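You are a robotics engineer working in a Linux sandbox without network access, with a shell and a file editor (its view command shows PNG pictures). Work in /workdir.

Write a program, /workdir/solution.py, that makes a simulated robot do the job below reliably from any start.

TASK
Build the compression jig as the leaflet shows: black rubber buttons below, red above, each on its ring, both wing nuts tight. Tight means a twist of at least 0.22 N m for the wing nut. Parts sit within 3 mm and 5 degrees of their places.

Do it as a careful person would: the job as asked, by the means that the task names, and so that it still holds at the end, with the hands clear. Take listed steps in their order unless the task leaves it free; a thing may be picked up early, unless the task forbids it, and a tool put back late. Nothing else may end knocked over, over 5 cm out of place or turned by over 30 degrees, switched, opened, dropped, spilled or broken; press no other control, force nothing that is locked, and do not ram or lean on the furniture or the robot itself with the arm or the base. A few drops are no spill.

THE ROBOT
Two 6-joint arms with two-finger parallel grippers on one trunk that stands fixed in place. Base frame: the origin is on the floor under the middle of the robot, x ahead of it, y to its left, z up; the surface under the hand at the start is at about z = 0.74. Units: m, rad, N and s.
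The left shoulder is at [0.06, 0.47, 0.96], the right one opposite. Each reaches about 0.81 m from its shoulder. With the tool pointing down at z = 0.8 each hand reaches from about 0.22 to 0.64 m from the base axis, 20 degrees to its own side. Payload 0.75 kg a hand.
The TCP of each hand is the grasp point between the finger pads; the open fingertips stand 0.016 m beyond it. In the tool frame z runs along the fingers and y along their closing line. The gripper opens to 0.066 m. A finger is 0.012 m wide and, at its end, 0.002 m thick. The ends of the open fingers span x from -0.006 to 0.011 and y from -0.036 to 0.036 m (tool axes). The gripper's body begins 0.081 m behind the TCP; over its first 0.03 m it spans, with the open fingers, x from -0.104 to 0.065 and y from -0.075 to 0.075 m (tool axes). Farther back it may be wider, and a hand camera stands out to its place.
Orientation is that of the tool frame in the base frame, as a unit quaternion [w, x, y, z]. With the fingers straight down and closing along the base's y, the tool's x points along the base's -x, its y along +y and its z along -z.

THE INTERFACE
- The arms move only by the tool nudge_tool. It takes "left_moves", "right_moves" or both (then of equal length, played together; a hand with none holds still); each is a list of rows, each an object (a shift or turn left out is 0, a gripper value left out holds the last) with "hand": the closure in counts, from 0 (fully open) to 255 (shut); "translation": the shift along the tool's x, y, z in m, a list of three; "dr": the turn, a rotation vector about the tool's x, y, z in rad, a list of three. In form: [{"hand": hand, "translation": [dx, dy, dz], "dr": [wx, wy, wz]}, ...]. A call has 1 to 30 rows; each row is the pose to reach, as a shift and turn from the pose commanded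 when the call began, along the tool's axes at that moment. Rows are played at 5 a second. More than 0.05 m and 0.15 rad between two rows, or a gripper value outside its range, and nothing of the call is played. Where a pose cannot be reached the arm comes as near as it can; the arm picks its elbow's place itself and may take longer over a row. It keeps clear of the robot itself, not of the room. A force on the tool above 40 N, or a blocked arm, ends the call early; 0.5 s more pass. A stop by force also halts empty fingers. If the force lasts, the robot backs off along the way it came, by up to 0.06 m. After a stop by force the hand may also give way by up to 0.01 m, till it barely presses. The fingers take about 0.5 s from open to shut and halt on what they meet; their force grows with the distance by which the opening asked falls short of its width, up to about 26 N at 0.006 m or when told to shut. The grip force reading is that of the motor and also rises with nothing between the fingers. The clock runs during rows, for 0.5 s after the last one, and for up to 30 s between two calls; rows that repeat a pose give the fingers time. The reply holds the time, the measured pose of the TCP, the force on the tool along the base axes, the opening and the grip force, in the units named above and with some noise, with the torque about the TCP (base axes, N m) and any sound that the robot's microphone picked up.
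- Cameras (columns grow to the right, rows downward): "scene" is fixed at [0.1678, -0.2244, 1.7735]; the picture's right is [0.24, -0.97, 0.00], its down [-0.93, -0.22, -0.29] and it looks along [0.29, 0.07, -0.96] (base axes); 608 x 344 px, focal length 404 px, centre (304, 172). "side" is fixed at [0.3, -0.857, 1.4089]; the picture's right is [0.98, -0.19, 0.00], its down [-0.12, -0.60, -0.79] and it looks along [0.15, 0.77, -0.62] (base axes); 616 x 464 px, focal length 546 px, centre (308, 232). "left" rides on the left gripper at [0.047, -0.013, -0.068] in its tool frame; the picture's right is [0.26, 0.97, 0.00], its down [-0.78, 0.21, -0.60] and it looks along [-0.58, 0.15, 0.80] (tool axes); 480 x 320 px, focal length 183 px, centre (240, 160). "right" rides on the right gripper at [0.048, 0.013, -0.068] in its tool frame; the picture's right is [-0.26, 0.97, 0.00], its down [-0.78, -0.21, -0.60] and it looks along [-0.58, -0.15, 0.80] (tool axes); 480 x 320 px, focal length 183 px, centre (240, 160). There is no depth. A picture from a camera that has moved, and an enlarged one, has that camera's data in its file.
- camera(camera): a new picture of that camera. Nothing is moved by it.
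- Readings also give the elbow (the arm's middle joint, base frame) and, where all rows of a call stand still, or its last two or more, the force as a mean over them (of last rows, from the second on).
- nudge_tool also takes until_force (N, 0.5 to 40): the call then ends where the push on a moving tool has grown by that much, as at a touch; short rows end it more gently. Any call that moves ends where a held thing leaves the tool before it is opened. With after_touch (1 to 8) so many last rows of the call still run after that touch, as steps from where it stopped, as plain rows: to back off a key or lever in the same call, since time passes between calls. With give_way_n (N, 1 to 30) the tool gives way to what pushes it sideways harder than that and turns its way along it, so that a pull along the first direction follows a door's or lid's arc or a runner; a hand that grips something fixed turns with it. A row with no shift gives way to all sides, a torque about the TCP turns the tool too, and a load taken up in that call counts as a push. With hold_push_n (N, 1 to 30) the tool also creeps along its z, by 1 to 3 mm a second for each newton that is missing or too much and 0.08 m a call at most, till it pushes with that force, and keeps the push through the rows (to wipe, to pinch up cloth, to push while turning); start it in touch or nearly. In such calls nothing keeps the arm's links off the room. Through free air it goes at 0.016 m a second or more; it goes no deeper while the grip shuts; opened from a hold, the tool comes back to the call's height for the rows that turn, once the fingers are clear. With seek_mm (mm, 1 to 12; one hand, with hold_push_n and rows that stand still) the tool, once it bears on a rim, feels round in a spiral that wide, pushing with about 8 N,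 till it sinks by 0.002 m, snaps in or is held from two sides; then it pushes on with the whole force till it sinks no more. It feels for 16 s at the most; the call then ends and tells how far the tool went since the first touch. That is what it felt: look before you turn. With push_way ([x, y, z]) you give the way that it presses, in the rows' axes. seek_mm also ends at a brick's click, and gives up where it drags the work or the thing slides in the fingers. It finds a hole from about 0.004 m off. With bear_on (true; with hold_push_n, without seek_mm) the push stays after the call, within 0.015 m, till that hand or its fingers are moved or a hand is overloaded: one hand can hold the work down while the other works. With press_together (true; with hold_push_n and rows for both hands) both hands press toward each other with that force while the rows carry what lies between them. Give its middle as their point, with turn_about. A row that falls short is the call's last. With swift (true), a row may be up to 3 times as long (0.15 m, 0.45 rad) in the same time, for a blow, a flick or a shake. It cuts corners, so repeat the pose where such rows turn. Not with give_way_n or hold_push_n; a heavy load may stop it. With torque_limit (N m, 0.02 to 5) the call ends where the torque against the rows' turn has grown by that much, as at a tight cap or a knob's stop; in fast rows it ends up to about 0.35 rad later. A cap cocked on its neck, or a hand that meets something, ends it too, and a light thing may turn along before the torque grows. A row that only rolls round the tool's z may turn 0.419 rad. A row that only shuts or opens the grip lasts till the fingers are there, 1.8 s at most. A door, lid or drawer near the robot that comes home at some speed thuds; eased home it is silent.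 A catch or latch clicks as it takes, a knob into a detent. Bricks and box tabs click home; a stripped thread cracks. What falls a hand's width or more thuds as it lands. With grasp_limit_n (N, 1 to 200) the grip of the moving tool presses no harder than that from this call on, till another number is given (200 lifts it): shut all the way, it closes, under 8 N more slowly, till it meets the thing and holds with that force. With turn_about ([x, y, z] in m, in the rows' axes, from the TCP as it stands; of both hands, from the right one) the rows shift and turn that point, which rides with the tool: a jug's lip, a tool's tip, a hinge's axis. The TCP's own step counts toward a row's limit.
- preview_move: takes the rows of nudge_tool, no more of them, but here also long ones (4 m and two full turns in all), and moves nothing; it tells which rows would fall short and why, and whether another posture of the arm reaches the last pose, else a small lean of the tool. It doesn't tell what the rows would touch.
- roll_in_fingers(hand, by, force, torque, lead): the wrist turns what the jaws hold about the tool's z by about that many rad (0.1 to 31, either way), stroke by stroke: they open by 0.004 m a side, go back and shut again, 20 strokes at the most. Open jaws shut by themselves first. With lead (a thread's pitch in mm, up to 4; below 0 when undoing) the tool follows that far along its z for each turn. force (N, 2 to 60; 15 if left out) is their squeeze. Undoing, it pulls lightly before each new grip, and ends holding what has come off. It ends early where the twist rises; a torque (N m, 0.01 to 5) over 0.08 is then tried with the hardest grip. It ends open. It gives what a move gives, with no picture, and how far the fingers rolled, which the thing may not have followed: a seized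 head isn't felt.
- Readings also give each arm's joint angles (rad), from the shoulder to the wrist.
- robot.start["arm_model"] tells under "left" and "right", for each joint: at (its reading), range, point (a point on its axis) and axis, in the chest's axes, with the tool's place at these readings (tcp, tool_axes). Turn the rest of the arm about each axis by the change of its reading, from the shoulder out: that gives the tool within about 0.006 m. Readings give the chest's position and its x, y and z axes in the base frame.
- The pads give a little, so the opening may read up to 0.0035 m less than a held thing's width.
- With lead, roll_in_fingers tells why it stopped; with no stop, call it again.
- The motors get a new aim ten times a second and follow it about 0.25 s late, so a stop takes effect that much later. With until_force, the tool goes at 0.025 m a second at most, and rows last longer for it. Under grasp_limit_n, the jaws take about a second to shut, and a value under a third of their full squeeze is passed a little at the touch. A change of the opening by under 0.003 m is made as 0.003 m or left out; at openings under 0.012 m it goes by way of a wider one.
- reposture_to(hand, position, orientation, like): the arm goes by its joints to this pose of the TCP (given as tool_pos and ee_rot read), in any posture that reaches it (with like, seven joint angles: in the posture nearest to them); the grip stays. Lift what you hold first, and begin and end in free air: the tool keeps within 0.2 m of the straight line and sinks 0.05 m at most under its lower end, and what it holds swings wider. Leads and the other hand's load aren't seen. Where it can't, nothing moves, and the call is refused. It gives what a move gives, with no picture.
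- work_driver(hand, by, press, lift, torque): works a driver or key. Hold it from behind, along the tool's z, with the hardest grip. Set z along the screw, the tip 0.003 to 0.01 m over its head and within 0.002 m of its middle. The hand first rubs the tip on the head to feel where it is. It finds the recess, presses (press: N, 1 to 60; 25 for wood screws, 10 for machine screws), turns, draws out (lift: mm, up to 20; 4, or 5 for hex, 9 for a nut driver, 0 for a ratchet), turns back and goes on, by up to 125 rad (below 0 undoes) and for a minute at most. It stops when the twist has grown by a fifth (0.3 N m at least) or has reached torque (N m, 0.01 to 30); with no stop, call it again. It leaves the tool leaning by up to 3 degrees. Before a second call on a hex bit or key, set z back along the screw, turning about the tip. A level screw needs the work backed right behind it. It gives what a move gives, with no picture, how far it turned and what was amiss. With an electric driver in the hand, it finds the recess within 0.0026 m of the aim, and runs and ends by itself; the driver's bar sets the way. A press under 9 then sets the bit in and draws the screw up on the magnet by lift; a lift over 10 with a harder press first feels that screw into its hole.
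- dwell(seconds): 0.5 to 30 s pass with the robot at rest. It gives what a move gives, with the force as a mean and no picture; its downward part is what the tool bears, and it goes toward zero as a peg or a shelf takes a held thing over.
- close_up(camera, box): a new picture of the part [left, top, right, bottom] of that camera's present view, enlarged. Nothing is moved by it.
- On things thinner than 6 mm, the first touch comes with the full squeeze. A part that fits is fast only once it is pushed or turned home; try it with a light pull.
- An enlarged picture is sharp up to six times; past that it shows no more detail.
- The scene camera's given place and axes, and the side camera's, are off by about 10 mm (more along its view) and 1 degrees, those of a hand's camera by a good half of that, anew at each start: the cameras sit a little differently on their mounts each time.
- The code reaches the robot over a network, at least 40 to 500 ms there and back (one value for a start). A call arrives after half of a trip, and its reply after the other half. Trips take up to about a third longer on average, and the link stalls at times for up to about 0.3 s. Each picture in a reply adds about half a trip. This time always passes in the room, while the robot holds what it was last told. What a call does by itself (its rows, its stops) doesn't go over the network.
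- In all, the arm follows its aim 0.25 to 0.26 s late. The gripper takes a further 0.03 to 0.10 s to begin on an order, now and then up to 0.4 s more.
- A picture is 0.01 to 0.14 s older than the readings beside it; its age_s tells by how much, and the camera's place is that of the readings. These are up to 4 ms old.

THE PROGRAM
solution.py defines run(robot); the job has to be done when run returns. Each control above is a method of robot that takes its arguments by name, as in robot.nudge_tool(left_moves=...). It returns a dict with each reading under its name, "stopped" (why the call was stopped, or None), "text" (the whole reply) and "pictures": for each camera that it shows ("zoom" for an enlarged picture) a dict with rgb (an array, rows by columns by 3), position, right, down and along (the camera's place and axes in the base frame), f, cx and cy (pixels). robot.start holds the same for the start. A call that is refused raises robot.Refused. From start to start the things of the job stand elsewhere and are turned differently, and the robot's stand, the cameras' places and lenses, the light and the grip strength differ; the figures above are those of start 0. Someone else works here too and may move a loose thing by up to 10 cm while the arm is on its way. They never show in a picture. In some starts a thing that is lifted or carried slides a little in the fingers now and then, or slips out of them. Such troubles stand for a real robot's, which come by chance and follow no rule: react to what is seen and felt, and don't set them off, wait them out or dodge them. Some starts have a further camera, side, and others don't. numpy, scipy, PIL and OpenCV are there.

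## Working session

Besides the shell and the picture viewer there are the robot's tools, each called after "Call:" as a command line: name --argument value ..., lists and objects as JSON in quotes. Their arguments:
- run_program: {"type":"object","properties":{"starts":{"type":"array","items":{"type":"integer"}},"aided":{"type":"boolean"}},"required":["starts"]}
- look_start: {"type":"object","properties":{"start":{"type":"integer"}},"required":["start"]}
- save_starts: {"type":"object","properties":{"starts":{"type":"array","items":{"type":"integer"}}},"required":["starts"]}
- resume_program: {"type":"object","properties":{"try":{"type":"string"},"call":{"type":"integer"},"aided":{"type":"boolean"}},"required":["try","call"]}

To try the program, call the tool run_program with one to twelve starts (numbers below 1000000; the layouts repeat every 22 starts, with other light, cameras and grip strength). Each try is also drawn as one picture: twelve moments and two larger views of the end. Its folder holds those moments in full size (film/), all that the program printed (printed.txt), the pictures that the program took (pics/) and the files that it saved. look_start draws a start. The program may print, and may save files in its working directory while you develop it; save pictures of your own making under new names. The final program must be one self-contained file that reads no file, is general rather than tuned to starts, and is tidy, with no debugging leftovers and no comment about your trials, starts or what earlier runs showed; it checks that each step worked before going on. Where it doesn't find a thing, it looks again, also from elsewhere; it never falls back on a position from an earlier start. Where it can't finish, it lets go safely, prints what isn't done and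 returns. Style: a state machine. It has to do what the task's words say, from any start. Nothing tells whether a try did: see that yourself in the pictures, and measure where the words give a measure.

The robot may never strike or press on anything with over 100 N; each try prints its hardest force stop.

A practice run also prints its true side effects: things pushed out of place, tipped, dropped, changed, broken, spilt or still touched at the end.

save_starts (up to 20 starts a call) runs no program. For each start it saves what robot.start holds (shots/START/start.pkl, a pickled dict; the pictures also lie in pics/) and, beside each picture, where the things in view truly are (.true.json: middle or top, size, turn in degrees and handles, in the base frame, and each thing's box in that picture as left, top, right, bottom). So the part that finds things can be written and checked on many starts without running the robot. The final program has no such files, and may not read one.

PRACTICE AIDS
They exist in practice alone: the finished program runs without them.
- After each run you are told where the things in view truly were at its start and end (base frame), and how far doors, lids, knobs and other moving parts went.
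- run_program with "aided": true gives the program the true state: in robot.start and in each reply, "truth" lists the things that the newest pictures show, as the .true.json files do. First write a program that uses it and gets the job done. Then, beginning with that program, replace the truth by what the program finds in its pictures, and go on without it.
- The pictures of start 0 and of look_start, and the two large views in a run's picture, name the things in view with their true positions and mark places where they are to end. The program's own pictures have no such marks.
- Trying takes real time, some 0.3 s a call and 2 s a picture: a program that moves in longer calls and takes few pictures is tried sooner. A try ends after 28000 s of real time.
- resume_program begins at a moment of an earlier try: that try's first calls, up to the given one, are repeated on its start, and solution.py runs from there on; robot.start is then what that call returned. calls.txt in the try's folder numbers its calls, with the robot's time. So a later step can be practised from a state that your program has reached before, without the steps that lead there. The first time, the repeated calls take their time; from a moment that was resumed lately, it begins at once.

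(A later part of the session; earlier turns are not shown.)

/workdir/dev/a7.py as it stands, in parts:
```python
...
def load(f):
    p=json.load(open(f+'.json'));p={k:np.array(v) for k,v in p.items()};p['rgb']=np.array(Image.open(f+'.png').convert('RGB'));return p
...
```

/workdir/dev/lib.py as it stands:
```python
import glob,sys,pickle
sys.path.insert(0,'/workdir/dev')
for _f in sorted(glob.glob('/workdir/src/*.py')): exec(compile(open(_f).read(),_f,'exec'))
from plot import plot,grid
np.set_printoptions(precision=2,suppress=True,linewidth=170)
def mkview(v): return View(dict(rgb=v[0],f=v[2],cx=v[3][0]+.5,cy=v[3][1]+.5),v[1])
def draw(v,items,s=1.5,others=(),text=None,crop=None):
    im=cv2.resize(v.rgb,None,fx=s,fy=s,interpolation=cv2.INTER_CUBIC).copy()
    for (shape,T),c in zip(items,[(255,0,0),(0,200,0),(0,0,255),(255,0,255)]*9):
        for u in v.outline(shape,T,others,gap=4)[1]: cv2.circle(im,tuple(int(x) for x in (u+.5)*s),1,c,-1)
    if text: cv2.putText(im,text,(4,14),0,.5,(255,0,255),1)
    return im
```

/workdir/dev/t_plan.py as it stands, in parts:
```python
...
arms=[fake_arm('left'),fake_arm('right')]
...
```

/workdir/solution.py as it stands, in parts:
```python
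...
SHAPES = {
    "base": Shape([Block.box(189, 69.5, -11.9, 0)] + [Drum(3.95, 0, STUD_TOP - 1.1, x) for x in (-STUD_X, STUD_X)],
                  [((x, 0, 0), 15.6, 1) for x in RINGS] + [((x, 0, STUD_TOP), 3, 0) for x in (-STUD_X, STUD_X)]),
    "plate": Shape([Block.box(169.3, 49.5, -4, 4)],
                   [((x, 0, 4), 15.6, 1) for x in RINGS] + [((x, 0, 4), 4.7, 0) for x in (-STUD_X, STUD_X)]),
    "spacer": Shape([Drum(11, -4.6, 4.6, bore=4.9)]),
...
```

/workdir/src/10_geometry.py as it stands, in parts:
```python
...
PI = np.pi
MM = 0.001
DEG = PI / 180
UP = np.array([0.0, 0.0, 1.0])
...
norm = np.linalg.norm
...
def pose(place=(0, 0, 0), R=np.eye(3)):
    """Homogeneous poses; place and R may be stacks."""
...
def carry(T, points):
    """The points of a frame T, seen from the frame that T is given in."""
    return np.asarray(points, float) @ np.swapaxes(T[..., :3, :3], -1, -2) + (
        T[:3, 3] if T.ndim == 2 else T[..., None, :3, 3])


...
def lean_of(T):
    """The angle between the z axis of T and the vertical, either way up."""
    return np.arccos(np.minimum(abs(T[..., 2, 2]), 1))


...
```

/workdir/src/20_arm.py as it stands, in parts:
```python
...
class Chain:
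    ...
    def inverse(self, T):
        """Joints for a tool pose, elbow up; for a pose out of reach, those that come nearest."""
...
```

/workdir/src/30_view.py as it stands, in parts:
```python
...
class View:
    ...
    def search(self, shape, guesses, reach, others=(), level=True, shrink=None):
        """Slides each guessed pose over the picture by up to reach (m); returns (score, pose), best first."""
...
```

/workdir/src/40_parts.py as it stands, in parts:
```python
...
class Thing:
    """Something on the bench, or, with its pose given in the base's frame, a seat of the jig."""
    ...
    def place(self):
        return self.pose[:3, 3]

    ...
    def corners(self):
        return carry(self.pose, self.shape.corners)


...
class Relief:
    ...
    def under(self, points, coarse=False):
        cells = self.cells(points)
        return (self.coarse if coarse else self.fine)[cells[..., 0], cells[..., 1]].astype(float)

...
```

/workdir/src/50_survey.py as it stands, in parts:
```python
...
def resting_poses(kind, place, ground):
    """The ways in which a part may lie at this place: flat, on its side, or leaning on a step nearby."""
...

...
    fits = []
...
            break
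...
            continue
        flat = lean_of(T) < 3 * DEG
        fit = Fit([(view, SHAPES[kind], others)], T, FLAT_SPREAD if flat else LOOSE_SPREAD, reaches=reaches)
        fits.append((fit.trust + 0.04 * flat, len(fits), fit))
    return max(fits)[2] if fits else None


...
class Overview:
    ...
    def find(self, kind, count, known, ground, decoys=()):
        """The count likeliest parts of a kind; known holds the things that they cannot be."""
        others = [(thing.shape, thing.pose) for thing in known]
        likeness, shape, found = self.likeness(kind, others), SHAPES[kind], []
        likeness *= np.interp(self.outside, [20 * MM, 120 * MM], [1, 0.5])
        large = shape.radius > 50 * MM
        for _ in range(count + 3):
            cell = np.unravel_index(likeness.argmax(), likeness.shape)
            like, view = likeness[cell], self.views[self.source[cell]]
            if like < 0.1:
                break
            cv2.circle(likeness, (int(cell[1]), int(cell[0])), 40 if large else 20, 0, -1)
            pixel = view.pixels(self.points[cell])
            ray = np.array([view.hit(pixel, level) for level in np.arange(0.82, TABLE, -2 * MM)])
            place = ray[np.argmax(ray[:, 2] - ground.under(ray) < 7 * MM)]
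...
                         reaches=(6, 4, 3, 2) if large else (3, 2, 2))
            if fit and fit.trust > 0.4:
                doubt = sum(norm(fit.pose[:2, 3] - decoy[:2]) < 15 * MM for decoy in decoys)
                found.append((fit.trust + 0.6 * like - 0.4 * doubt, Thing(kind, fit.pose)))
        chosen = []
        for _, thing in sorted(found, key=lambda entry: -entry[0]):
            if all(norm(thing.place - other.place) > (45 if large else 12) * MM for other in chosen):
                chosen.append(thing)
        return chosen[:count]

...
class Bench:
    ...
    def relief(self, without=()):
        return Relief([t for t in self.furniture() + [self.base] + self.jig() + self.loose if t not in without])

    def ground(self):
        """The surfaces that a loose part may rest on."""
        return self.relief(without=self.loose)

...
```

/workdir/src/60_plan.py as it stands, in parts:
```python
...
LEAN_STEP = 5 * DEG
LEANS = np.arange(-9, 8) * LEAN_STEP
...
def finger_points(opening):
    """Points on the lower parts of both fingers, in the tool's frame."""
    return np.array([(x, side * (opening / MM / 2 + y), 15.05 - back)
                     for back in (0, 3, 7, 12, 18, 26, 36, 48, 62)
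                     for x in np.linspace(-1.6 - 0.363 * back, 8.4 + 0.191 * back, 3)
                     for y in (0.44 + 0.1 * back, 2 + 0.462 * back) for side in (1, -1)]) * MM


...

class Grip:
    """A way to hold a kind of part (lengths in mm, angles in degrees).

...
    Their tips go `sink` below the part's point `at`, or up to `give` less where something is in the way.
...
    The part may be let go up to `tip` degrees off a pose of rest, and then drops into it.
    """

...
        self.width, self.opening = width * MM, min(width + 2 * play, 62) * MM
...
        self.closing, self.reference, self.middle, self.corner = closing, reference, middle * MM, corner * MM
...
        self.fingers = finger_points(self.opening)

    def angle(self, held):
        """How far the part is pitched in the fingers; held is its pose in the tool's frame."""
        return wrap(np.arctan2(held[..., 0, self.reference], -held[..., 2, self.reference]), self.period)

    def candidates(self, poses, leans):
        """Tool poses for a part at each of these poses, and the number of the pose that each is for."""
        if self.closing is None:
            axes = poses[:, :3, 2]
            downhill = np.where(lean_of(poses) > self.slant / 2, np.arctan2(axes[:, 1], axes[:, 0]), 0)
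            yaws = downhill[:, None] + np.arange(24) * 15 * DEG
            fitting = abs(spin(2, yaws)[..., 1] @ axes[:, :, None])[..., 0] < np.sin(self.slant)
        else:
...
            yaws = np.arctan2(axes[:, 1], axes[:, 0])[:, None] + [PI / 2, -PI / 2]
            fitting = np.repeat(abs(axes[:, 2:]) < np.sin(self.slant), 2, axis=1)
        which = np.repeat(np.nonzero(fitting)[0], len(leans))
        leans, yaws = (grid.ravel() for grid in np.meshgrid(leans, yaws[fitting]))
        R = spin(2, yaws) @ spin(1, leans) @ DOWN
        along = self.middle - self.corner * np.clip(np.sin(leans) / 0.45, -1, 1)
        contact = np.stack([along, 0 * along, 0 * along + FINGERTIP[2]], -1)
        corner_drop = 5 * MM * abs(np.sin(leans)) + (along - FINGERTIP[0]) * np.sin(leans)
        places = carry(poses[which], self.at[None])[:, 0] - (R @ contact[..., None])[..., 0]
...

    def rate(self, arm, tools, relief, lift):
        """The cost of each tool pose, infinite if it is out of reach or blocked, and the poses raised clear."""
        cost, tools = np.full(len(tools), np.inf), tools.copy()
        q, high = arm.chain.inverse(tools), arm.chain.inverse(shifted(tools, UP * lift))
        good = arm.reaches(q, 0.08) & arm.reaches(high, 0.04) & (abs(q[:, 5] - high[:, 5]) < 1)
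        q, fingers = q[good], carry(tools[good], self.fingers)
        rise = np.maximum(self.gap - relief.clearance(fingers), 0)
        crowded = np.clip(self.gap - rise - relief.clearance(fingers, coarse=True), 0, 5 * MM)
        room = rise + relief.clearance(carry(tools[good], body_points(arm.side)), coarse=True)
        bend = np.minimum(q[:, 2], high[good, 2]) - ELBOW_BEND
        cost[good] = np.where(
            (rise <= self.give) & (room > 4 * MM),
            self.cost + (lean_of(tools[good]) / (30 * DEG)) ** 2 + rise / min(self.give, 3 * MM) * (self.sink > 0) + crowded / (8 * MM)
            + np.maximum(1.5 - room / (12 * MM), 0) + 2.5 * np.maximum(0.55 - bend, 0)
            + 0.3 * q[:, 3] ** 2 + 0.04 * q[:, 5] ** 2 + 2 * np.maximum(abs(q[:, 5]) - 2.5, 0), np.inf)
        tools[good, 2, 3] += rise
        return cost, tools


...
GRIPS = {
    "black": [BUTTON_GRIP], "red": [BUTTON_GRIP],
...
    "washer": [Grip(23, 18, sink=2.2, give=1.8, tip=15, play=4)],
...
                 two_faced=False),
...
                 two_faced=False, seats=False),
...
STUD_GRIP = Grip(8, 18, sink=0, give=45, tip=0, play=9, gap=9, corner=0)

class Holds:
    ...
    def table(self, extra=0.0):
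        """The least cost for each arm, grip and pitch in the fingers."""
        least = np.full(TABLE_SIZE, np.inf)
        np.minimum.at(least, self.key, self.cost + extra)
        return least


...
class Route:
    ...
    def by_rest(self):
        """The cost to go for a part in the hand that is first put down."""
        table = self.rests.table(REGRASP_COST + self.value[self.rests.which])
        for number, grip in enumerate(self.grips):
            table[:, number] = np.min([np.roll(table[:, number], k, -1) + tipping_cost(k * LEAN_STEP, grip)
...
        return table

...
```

```bash
cd /workdir; python - <<'EOF'
p='/workdir/src/60_plan.py'; s=open(p).read()
old=s[s.index('class Grip:'):s.index('    def angle(self, held):')]
new='''class Grip:
    """A way to hold a kind of part (lengths in mm, angles in degrees).

    The fingers close along the part's direction `closing`, or across its axis if that is None, and always level.
    Their tips go `sink` below the part's point `at`, or up to `give` less where something is in the way.
    They must not point along `shun`, where they would reach across the rest of the part.
    The part may be let go up to `tip` degrees off a pose of rest, and then drops into it.
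    """

    def __init__(self, width, force, sink, give, tip, closing=None, reference=2, at=(0, 0, 0), shun=(0, 0, 0), slant=8,
                 play=4.5, gap=0.8, middle=3.4, corner=4.5, two_faced=True, seats=True, cost=0.0):
        self.width, self.opening = width * MM, min(width + 2 * play, 62) * MM
        self.sink, self.give, self.gap, self.at = sink * MM, give * MM, gap * MM, np.array(at) * MM
        self.force, self.tip, self.slant, self.shun = force, tip * DEG, slant * DEG, np.array(shun, float)
        self.closing, self.reference, self.middle, self.corner = closing, reference, middle * MM, corner * MM
        self.period, self.seats, self.cost = PI if two_faced else 2 * PI, seats, cost
        self.fingers = finger_points(self.opening)

'''
s=s.replace(old,new)
s=s.replace("axes = poses[:, :3, self.closing]","axes = poses[:, :3, :3] @ self.closing")
s=s.replace('''        return pose(places + UP * (corner_drop - self.sink)[:, None], R), which
''','''        allowed = (poses[which, :3, :3] @ self.shun * R[..., 2]).sum(1) < 0.2
        return pose(places + UP * (corner_drop - self.sink)[:, None], R)[allowed], which[allowed]
''')
old=s[s.index('BUTTON_GRIP ='):s.index('STUD_GRIP =')]
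new='''BUTTON_GRIP = Grip(29, 14, sink=5.3, give=4.3, tip=50)
WING_GRIP = dict(force=10, sink=7, give=6, tip=20, reference=1, slant=23, play=4, corner=2.5, seats=False, cost=1.0)
GRIPS = {
    "black": [BUTTON_GRIP], "red": [BUTTON_GRIP],
    "spacer": [Grip(22, 18, sink=3.8, give=4.5, tip=50, play=4)],
    "washer": [Grip(23, 18, sink=2.2, give=1.8, tip=15, play=4)],
    "plate": [Grip(50, 200, sink=6.5, give=4, tip=0, closing=(0, 1, 0), two_faced=False)],
    "nut": [Grip(16, 15, sink=2, give=1.5, tip=10, closing=(0, 1, 0), at=(0, 0, -5), middle=1.5, play=6,
                 two_faced=False),
            Grip(40, 6, sink=8.5, give=5, tip=20, closing=(1, 0, 0), at=(0, 0, 2), slant=22, gap=-0.5,
                 two_faced=False, seats=False),
            *[Grip(14.5, closing=(0, 0, 1), at=(15 * s, 0, 1.2), shun=(s, 0, 0), **WING_GRIP) for s in (1, -1)],
            *[Grip(10.5, closing=(0.82, 0, -0.57 * s), at=(14.5 * s, 0, 2.3), shun=(0.57 * s, 0, 0.82), **WING_GRIP)
              for s in (1, -1)]]}
TABLE_SIZE = 2, max(map(len, GRIPS.values())), round(2 * PI / LEAN_STEP)
'''
s=s.replace(old,new)
s=s.replace("                cost += 1.5 * (number == 2)\n","")
s=s.replace("(lean_of(tools[good]) / (30 * DEG)) ** 2 + rise","self.cost + (lean_of(tools[good]) / (30 * DEG)) ** 2 + rise")
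s=s.replace("np.full((2, 3, round(2 * PI / LEAN_STEP)), np.inf)","np.full(TABLE_SIZE, np.inf)")
s=s.replace("for k in range(-9, 10)], axis=0)","for k in range(-10, 11)], axis=0)")
open(p,'w').write(s)
p='/workdir/src/50_survey.py'; s=open(p).read()
s=s.replace('''def locate(view, kind, guesses, reach, others=(), tries=5, reaches=(8, 5, 3, 2)):
    """The best fit of a part in a view, starting from the guesses that match best; None if there is none."""
    fits = []
    for _, T in view.search(SHAPES[kind], guesses, reach, others)[:tries]:
''','''def locate(view, kind, place, reach, ground, others=(), reaches=(8, 5, 3, 2)):
    """The best fit of a part that rests within reach of a place; None if there is none."""
    fits = []
    for _, T in view.search(SHAPES[kind], resting_poses(kind, place, ground), reach, others):
        if len(fits) == 6:
            break
        if np.quantile(ground.under(Thing(kind, T).corners) - Thing(kind, T).corners[:, 2], 0.85) > 6 * MM:
            continue
''')
s=s.replace('''            fit = locate(view, kind, resting_poses(kind, place, ground), 60 * MM if large else 7 * MM,
                         others, reaches=(6, 4, 3, 2) if large else (3, 2, 2))''','''            fit = locate(view, kind, place, 60 * MM if large else 7 * MM, ground, others,
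                         reaches=(6, 4, 3, 2) if large else (3, 2, 2))''')
open(p,'w').write(s)
EOF
sed -i "s/'hta'\[/'htaass'[/" dev/t_plan.py
python dev/t_survey.py 3 0 2| cut -c1-200; python dev/t_why.py; python - <<'EOF'
exec(open('/workdir/dev/t_plan.py').read().split("for s in sys.argv")[0])
a=arms[1]; g=GRIPS['spacer'][0]; T,_=g.candidates(pose([.6672,-.1153,.7446])[None],LEANS[:3]); print(a.chain.inverse(T[:3]))
b=pickle.load(open('dev/bench2.pkl','rb')); t=min(b.loose,key=lambda t:norm(t.place[:2]*1e3-(667,-115))); rel=b.relief(without=[t]); print(lean_of(t.pose)/DEG)
P=carry(T[1],g.fingers); c=P[:,2]-rel.under(P); print(P[c.argsort()[:4]]*1e3,np.sort(c)[:4]*1e3)
EOF
```

```text
0 6.1s 16 [0.3 0.3 0.1] leaf [715. -24.] 10 nuts [([521.0, -228.0], 84), ([633.0, -271.0], 86)] []
2 5.2s 16 [0.6 0.5 0.3] leaf [ 738. -171.] -1 nuts [([374.0, -31.0], 89), ([609.0, -355.0], 83)] []
3 5.4s 16 [0.1 0.4 0.1] leaf [720. -32.] -9 nuts [([525.0, -208.0], 80), ([647.0, -115.0], 86)] [('black', [0.366, -0.335, 0.758], 0, [1.0, -2.0, -7.0], 3)]
2 spacer [ 667.23 -115.26  744.59] x [1.   0.09 0.  ] z [-0. -0.  1.] edge [655.39 264.26] leaf [ 738.21 -171.3   740.  ]
  grip 0 408 [(7.5, 24.0, 'r', -40.0, 15.0, -40.0), (8.0, 17.0, 'r', -45.0, 15.0, -45.0), (10.1, 27.0, 'r', -40.0, 30.0, -40.0), (10.3, 19.0, 'r', -45.0, 30.0, -45.0), (12.0, 21.0, 'r', -45.0, 45.0, -45.0), (12.0, 29.0, 'r', -40.0, 45.0, -40.0)]
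9 spacer [662.77 153.82 751.11] x [ 0.65 -0.28 -0.7 ] z [0.74 0.03 0.67] edge [654.71 260.75] leaf [ 744.53 -124.66  740.  ]
  grip 0 34 [(0.5, 13.0, 'l', -35.0, 3.0, -83.0), (1.0, 5.0, 'l', -40.0, 3.0, -88.0), (1.2, -3.0, 'l', 35.0, -177.0, 83.0), (1.5, -2.0, 'l', -45.0, 3.0, 87.0)]
7 red [ 661.8  -110.37  754.19] x [ 0.7   0.12 -0.71] z [0.71 0.01 0.7 ] edge [655.02 309.71] leaf [738.43 -15.63 740.  ]
  grip 0 34 [(0.0, 16.0, 'r', -45.0, 1.0, 90.0)]
11 nut [ 612.09 -340.37  750.98] x [-0.74 -0.5   0.46] z [-0.47  0.86  0.18] edge [604.65 310.23] leaf [692.54 -65.82 740.  ]
  grip 0 0 []
  grip 1 0 []
  grip 2 32 [(1.7, 21.0, 'r', -45.0, 29.0, -73.0), (1.7, 21.0, 'r', 35.0, -151.0, 63.0), (1.7, 29.0, 'r', -40.0, 29.0, -68.0), (1.7, 33.0, 'r', 30.0, -151.0, 58.0), (1.7, 36.0, 'r', -35.0, 29.0, -63.0), (1.7, 44.0, 'r', -30.0, 29.0, -58.0)]
  grip 3 10 []
  grip 4 32 [(1.7, 17.0, 'r', -45.0, -20.0, -71.0), (1.7, 21.0, 'r', 35.0, 160.0, 61.0), (1.7, 26.0, 'r', -40.0, -20.0, -66.0), (1.7, 33.0, 'r', 30.0, 160.0, 56.0), (1.7, 35.0, 'r', -35.0, -20.0, -61.0), (1.7, 44.0, 'r', -30.0, -20.0, -56.0)]
  grip 5 0 []
19 nut [610.55 -12.03 751.38] x [ 0.43 -0.81 -0.4 ] z [-0.76 -0.56  0.33] edge [604.54 209.66] leaf [ 681.43 -104.11  740.  ]
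  grip 0 0 []
  grip 1 0 []
  grip 2 12 []
  grip 3 32 [(2.0, 3.0, 'l', -45.0, -53.0, -71.0)]
  grip 4 0 []
  grip 5 33 []
[[ 0.66  1.22  0.72 -0.76  0.68  1.13]
 [ 0.64  1.27  0.57 -0.57  0.79  0.94]
 [ 0.63  1.36  0.35 -0.42  0.96  0.79]]
0.2734986895998537
[[ 652.61 -140.62  752.38]
 [ 652.61  -89.98  752.38]
 [ 652.61 -132.54  752.38]
 [ 652.61  -98.06  752.38]] [0.38 0.38 0.38 0.38]
```

```bash
cd /workdir; cat build.sh; wc -l src/*.py dev/*.py; cat src/10_geometry.py src/20_arm.py
```

```text
#!/bin/bash
# build.sh [extra dev files...] -> solution.py
cd /workdir; cat src/*.py "$@" > solution.py; python -c "import ast;ast.parse(open('solution.py').read())"; wc -l solution.py
   104 src/10_geometry.py
   269 src/20_arm.py
   271 src/30_view.py
    90 src/40_parts.py
   274 src/50_survey.py
   342 src/60_plan.py
    32 dev/a1.py
    33 dev/a2.py
     9 dev/a3.py
    13 dev/a4.py
    20 dev/a5.py
    44 dev/a6.py
    35 dev/a7.py
     6 dev/b1.py
    28 dev/b2.py
    37 dev/b3.py
    33 dev/e1.py
    33 dev/e2.py
    71 dev/fit0.py
    76 dev/kin.py
    12 dev/lib.py
    17 dev/plot.py
    34 dev/t_plan.py
    27 dev/t_survey.py
    13 dev/t_why.py
    17 dev/v1.py
     9 dev/v2.py
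     9 dev/v3.py
    25 dev/v4.py
    18 dev/v5.py
    29 dev/v6.py
    34 dev/v7.py
    15 dev/v8.py
    31 dev/x1.py
    62 dev/x2.py
    32 dev/x3.py
    39 dev/x4.py
    28 dev/x5.py
    11 dev/x6.py
    21 dev/x_common.py
    24 dev/x_nut.py
  2327 total
"""Builds the compression jig with two arms; see Builder for the state machine."""
import cv2
import numpy as np
from scipy.optimize import least_squares
from scipy.spatial import ConvexHull
from scipy.spatial.transform import Rotation

PI = np.pi
MM = 0.001
DEG = PI / 180
UP = np.array([0.0, 0.0, 1.0])
inv = np.linalg.inv
norm = np.linalg.norm


class Setback(Exception):
    """A step did not work out; the state machine recovers and looks again."""


# ---------------------------------------------------------------- geometry

def spin(axis, angle):
    """Rotations about the x, y or z axis (0, 1, 2); angle may be an array."""
    angle = np.asarray(angle, float)
    i, j = (axis + 1) % 3, (axis + 2) % 3
    R = np.zeros(angle.shape + (3, 3))
    R[..., axis, axis] = 1
    R[..., i, i] = R[..., j, j] = np.cos(angle)
    R[..., j, i] = np.sin(angle)
    R[..., i, j] = -np.sin(angle)
    return R


def rot_exp(vector):
    return Rotation.from_rotvec(vector).as_matrix()


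def rot_log(R):
    return Rotation.from_matrix(R).as_rotvec()


def pose(place=(0, 0, 0), R=np.eye(3)):
    """Homogeneous poses; place and R may be stacks."""
    place, R = np.asarray(place, float), np.asarray(R, float)
    T = np.zeros(np.broadcast_shapes(place.shape[:-1], R.shape[:-2]) + (4, 4))
    T[..., :3, :3] = R
    T[..., :3, 3] = place
    T[..., 3, 3] = 1
    return T


def carry(T, points):
    """The points of a frame T, seen from the frame that T is given in."""
    return np.asarray(points, float) @ np.swapaxes(T[..., :3, :3], -1, -2) + (
        T[:3, 3] if T.ndim == 2 else T[..., None, :3, 3])


def shifted(T, shift):
    moved = T.copy()
    moved[..., :3, 3] += shift
    return moved


def twisted(T, step):
    """T shifted by step[:3] and turned by step[3:] about its own origin."""
    return pose(T[:3, 3] + step[:3], rot_exp(step[3:]) @ T[:3, :3])


def difference(A, B):
    """The step that twisted() needs to make A out of B."""
    return np.r_[A[:3, 3] - B[:3, 3], rot_log(A[:3, :3] @ B[:3, :3].T)]


def unit(v):
    return v / (norm(v, axis=-1, keepdims=True) + 1e-12)


def wrap(angle, period=2 * PI):
    return (angle + period / 2) % period - period / 2


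def yaw_of(T):
    return np.arctan2(T[..., 1, 0], T[..., 0, 0])


def lean_of(T):
    """The angle between the z axis of T and the vertical, either way up."""
    return np.arccos(np.minimum(abs(T[..., 2, 2]), 1))


def levelled(T):
    """T turned the shortest way to where its z axis is vertical."""
    axis = T[:3, 2] * np.sign(T[2, 2] + 1e-9)
    return twisted(T, np.r_[0, 0, 0, unit(np.cross(axis, UP)) * lean_of(T)])


def proper(R):
    U, _, V = np.linalg.svd(R)
    return U @ V


def jacobian(function, x, step=1e-6):
    value = function(x)
    return value, np.array([(function(x + e * step) - value) / step for e in np.eye(len(x))]).T


# ---------------------------------------------------------------- the arms

UPPER_ARM, ELBOW_BEND, FOREARM, HAND_LENGTH = 0.30585, 0.19596, 0.300, 0.19975
LEAST_BEND = 0.16
FLANGE = spin(1, PI / 2)
DOWN = np.diag([-1.0, 1.0, -1.0])
JOINT_LOW = np.array([-2.9, -1.7, 0.12, -2.9, 0.20, -2.95])
JOINT_HIGH = np.array([2.9, 1.19, 2.9, 2.9, 2.10, 2.95])
FULL_OPENING = 0.066
FINGERTIP = np.array([3.4, 0, 15.05]) * MM
NOMINAL_MOUNT = {
    "left": pose([47.6 * MM, -12.6 * MM, -68.5 * MM],
                 proper([[.2563, -.7759, -.5765], [.9666, .2059, .1526], [0, -.5963, .8027]])),
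    "right": pose([47.4 * MM, 12.7 * MM, -67.4 * MM],
                  proper([[-.2563, -.7757, -.5767], [.9666, -.2056, -.1530], [0, -.5967, .8025]]))}


class Chain:
    """Kinematics of one arm; joint vectors and poses may be stacks."""

    def __init__(self, side):
        self.sign = 1 if side == "right" else -1
        self.shoulder = np.array([0.06, -0.47 * self.sign, 0.96])

    def links(self, q):
        """Elbow, wrist centre and tool pose."""
        q, s = np.asarray(q, float), self.sign
        heading = spin(2, s * q[..., 0])
        elbow = self.shoulder + UPPER_ARM * (heading @ spin(1, q[..., 1] + ELBOW_BEND))[..., 2]
        forearm = heading @ spin(1, q[..., 1] + q[..., 2] - PI / 2)
        wrist = elbow + FOREARM * forearm[..., 0]
        R = forearm @ spin(0, s * q[..., 3]) @ spin(1, q[..., 4]) @ spin(0, s * q[..., 5]) @ FLANGE
        return elbow, wrist, pose(wrist + HAND_LENGTH * R[..., 2], R)

    def forward(self, q):
        return self.links(q)[2]

    def inverse(self, T):
        """Joints for a tool pose, elbow up; for a pose out of reach, those that come nearest."""
        s = self.sign
        w = T[..., :3, 3] - HAND_LENGTH * T[..., :3, 2] - self.shoulder
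        d = norm(w, axis=-1)
        heading = np.arctan2(w[..., 1], w[..., 0])
        rise = np.arcsin(w[..., 2] / d)
        d = np.minimum(d, (UPPER_ARM + FOREARM) * np.cos(LEAST_BEND / 2 - 0.005))
        upper = np.arccos(np.clip((UPPER_ARM ** 2 + d * d - FOREARM ** 2) / (2 * UPPER_ARM * d), -1, 1))
        lower = np.arccos(np.clip((FOREARM ** 2 + d * d - UPPER_ARM ** 2) / (2 * FOREARM * d), -1, 1))
        lift, pitch = PI / 2 - rise - upper - ELBOW_BEND, lower - rise
        M = np.swapaxes(spin(2, heading) @ spin(1, pitch), -1, -2) @ T[..., :3, :3] @ FLANGE.T
        return np.stack([s * heading, lift, pitch + PI / 2 - lift,
                         s * np.arctan2(M[..., 1, 0], -M[..., 2, 0]),
                         np.arccos(np.clip(M[..., 0, 0], -1, 1)),
                         s * np.arctan2(M[..., 0, 1], M[..., 0, 2])], -1)

    def weight_torques(self, q):
        """Roughly the torque (N m) that gravity puts on each joint."""
        elbow, wrist, tool = self.links(q + np.vstack([np.zeros(6), 1e-5 * np.eye(6)]))
        hand = tool[:, 2] @ [-0.01, 0, -0.12, 1]
        energy = 9.81 * (0.85 * elbow[:, 2] + 0.44 * wrist[:, 2] + 0.72 * hand)
        return (energy[0] - energy[1:]) / 1e-5


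class Slack:
    """Learns how far each soft joint rests from its aim: offset, sag under load and friction."""

    def __init__(self):
        self.state = np.array([[0, 0, 6], [0, 2.6, 15], [0, 3.8, 7.5], [0, 24, 3], [0, 14, 2], [0, 0, 3]]) * 1e-3
        spread = np.array([[2, 0, 3], [3, 1, 5], [3, 1, 3], [3, 20, 2], [3, 20, 2], [3, 0, 2]]) * 1e-3
        self.covariance = np.array([np.diag(s ** 2) for s in spread])

    @staticmethod
    def terms(torques, way):
        return np.c_[np.ones(6), torques, -way]

    def lag(self, torques, way):
        return (self.state * self.terms(torques, way)).sum(1)

    def learn(self, torques, way, lag, joints, drift):
        for j, h in zip(np.flatnonzero(joints), self.terms(torques, way)[joints]):
            P = self.covariance[j] + np.diag([drift ** 2, 1e-9, 1e-8])
            gain = P @ h / (h @ P @ h + 0.002 ** 2)
            self.state[j] += gain * np.clip(lag[j] - h @ self.state[j], -0.012, 0.012)
            self.covariance[j] = P - np.outer(gain, h @ P)


class Arm:
    """One arm. Its public poses and joints are true ones: readings plus calibrated offsets."""

    def __init__(self, robot, side):
        self.robot, self.side, self.chain, self.slack = robot, side, Chain(side), Slack()
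        self.offsets = np.zeros(6)
        self.mount = NOMINAL_MOUNT[side].copy()
        self.opening = FULL_OPENING
        self.wide = robot.camera(camera=side)["pictures"][side]
        self.take(robot.start)
        self.aim = self.read.copy()
        self.aim_known = False

    # readings

    def take(self, reply):
        """Fuses the coarse joint readings with the finer reading of the tool's place."""
        self.reply = reply
        w, x, y, z = self.reading("ee_rot")
        tool = pose(self.reading("tool_pos"), Rotation.from_quat([x, y, z, w]).as_matrix())
        joints = self.reading("joint angles")[[0, 1, 3, 4, 5, 6]]
        weights = np.array([5, 5, 5, 1, 1, 1])
        miss, J = jacobian(lambda q: difference(self.chain.forward(q), tool) * weights, joints)
        self.read = joints - np.linalg.solve(J.T @ J + np.eye(6), J.T @ miss)

    def reading(self, name):
        return np.array(self.reply[f"{self.side}_{name}"], float)

    @property
    def q(self):
        return self.read + self.offsets

    @property
    def tool(self):
        return self.chain.forward(self.q)

    @property
    def width(self):
        return float(self.reading("grip_width"))

    def reaches(self, q, margin=0.0):
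        read = q - self.offsets
        stretched = q[..., 2] < ELBOW_BEND + LEAST_BEND + margin
        return ((read > JOINT_LOW) & (read < JOINT_HIGH)).all(-1) & ~stretched

    # motion

    def play(self, aims, opening=None, **options):
        """Sends joint aims as rows; returns why the robot stopped early, if it did."""
        if opening is not None:
            self.opening = float(np.clip(opening, 0, FULL_OPENING))
        counts = int(round(255 * (1 - self.opening / FULL_OPENING)))
        for first in range(0, len(aims), 30):
            batch = np.array(aims[first:first + 30])
            steps = inv(self.chain.forward(self.aim)) @ self.chain.forward(batch)
            rows = [{"translation": S[:3, 3].tolist(), "dr": rot_log(S[:3, :3]).tolist(), "hand": counts}
                    for S in steps]
            self.take(self.robot.nudge_tool(**{f"{self.side}_moves": rows}, **options))
            self.aim = batch[-1]
            if self.reply["stopped"]:
                self.aim = self.read - self.slack.lag(self.chain.weight_torques(self.read), np.zeros(6))
                self.aim_known = False
                return self.reply["stopped"]
        return None

    def spaced(self, waypoints, pace, turn):
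        """Joint rows from here through the waypoints, eased at both ends."""
        knots = np.vstack([self.q, waypoints])
        dense = np.vstack([np.linspace(a, b, 8, endpoint=False) for a, b in zip(knots, knots[1:])] + [knots[-1]])
        tools = self.chain.forward(dense)
        shifts = norm(np.diff(tools[:, :3, 3], axis=0), axis=1)
        turns = norm(rot_log(np.swapaxes(tools[:-1, :3, :3], 1, 2) @ tools[1:, :3, :3]), axis=1)
        length = np.r_[0, np.cumsum(np.maximum(shifts / pace, turns / turn) + 1e-9)]
        count = int(length[-1] + 0.6) + 1
        steps = np.ones(count)
        steps[-1] = 0.4
        marks = np.cumsum(steps) / steps.sum() * length[-1]
        return np.array([np.interp(marks, length, dense[:, j]) for j in range(6)]).T

    def follow(self, waypoints, pace=0.03, turn=0.11, opening=None, free=True, relax=True, **options):
        """Moves through joint waypoints, leading each joint by its sag and friction."""
        start = self.read
        path = self.spaced(waypoints, pace, turn) - self.offsets
        way, aims = np.zeros(6), []
        for before, after in zip(np.vstack([start, path]), path):
            way = np.where(abs(after - before) > 1e-4, np.sign(after - before), way)
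            torques = self.chain.weight_torques(after)
            if not aims:
                aims.append(before - self.slack.lag(self.chain.weight_torques(before), 0.7 * way))
            aims.append(after - self.slack.lag(torques, way))
        push = aims[-1]
        aims.append(push)
        if relax:
            aims.append(path[-1] - self.slack.lag(torques, np.zeros(6)))
        known = self.aim_known
        if turn > 0.12:
            options["swift"] = True
        stopped = self.play(self.bridged(aims, turn + 0.03), opening, **options)
        if free and not stopped:
            last = path[-1] - np.vstack([start, path])[max(len(path) - 3, 0)]
            moved = (last * way > 0.002) & ((self.read - start) * way > 0.001) | (last * way > 0.01)
            if known:
                drift = 0.0004 + 0.002 * min(norm(self.read - start), 1)
                self.slack.learn(torques, way, self.read - push, moved, drift)
            else:
                self.aim = self.aim + (self.read - path[-1]) * moved
        return stopped

    def bridged(self, aims, turn):
        """The aims, with rows added wherever a step would be too long for the robot."""
        rows, before = [], self.aim
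        for aim in aims:
            step = difference(self.chain.forward(aim), self.chain.forward(before))
            count = int(max(norm(step[:3]) / 0.046, norm(step[3:]) / turn)) + 1
            rows += list(np.linspace(before, aim, count + 1)[1:])
            before = aim
        return rows

    def line(self, goal, start=None):
        """Joint waypoints for a straight move of the tool."""
        start = self.tool if start is None else start
        step = difference(goal, start)
        count = int(max(norm(step[:3]) / 0.02, norm(step[3:]) / 0.2)) + 1
        return self.chain.inverse(np.array([twisted(start, step * k / count) for k in range(1, count + 1)]))

    def move(self, goal, **options):
        path = self.line(goal)
        if not self.reaches(path, margin=-0.1).all():
            raise Setback(f"the {self.side} arm cannot reach its goal")
        return self.follow(path, **options)

    def repose(self, q):
        """Goes to the joints q by the robot's own move, after which the aim is known exactly."""
        read = q - self.offsets
        aim = read - self.slack.lag(self.chain.weight_torques(read), np.zeros(6))
        T = self.chain.forward(aim)
        x, y, z, w = Rotation.from_matrix(T[:3, :3]).as_quat().tolist()
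        self.take(self.robot.reposture_to(hand=self.side, position=T[:3, 3].tolist(), orientation=[w, x, y, z],
                                          like=np.insert(aim, 2, 0).tolist()))
        self.aim, self.aim_known = aim, not self.reply["stopped"]

    def miss(self, goal, point, q=None):
        """How far a point of the tool is from where the goal puts it, and the turn that is left."""
        tool = self.chain.forward(self.q if q is None else q)
        return difference(tool @ pose(point), goal @ pose(point))

    def nudge(self, goal, point, joints, **options):
        """A small move with few joints: the sticky ones stay, at the price of a little lean."""
        weights = np.array([1, 1, 0.3, 0.004, 0.004, 0.07])
        q, chosen = self.q.copy(), np.eye(6)[joints]
        for _ in range(2):
            miss, J = jacobian(lambda x: self.miss(goal, point, q + x @ chosen) * weights, np.zeros(len(joints)))
            q -= np.linalg.solve(J.T @ J + 1e-7 * np.eye(len(joints)), J.T @ miss) @ chosen
        return self.follow([q], **options)

    def settle(self, goal, point=FINGERTIP, within=0.5 * MM, height=1.5 * MM):
        """Brings a point of the tool to where the goal puts it; the wrist does the last bit."""
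        for _ in range(6):
            miss = self.miss(goal, point)
            if norm(miss[:2]) > 3 * MM or norm(miss[3:5]) > 1.2 * DEG:
                self.move(goal)
            elif abs(miss[2]) > height:
                self.nudge(goal, point, [1, 3, 4, 5])
            elif norm(miss[:2]) > within or abs(miss[5]) > within / 0.1:
                self.nudge(shifted(goal, UP * miss[2]), point, [3, 4, 5])
            else:
                break

    def grip(self, opening, rows=3, **options):
        self.play([self.aim] * rows, opening, **options)
        return self.width

    # pictures

    def look(self, point=None, radius=None):
        """A picture from the hand camera, enlarged round a ball if one is given."""
        if point is None:
            picture = self.robot.camera(camera=self.side)["pictures"][self.side]
        else:
            box = zoom_box(self.wide, carry(inv(self.tool @ self.mount), point), radius)
            picture = self.robot.close_up(camera=self.side, box=box)["pictures"]["zoom"]
        return View(picture, self.tool @ self.mount, [(finger_shapes(self.width)[1], self.tool)])
```

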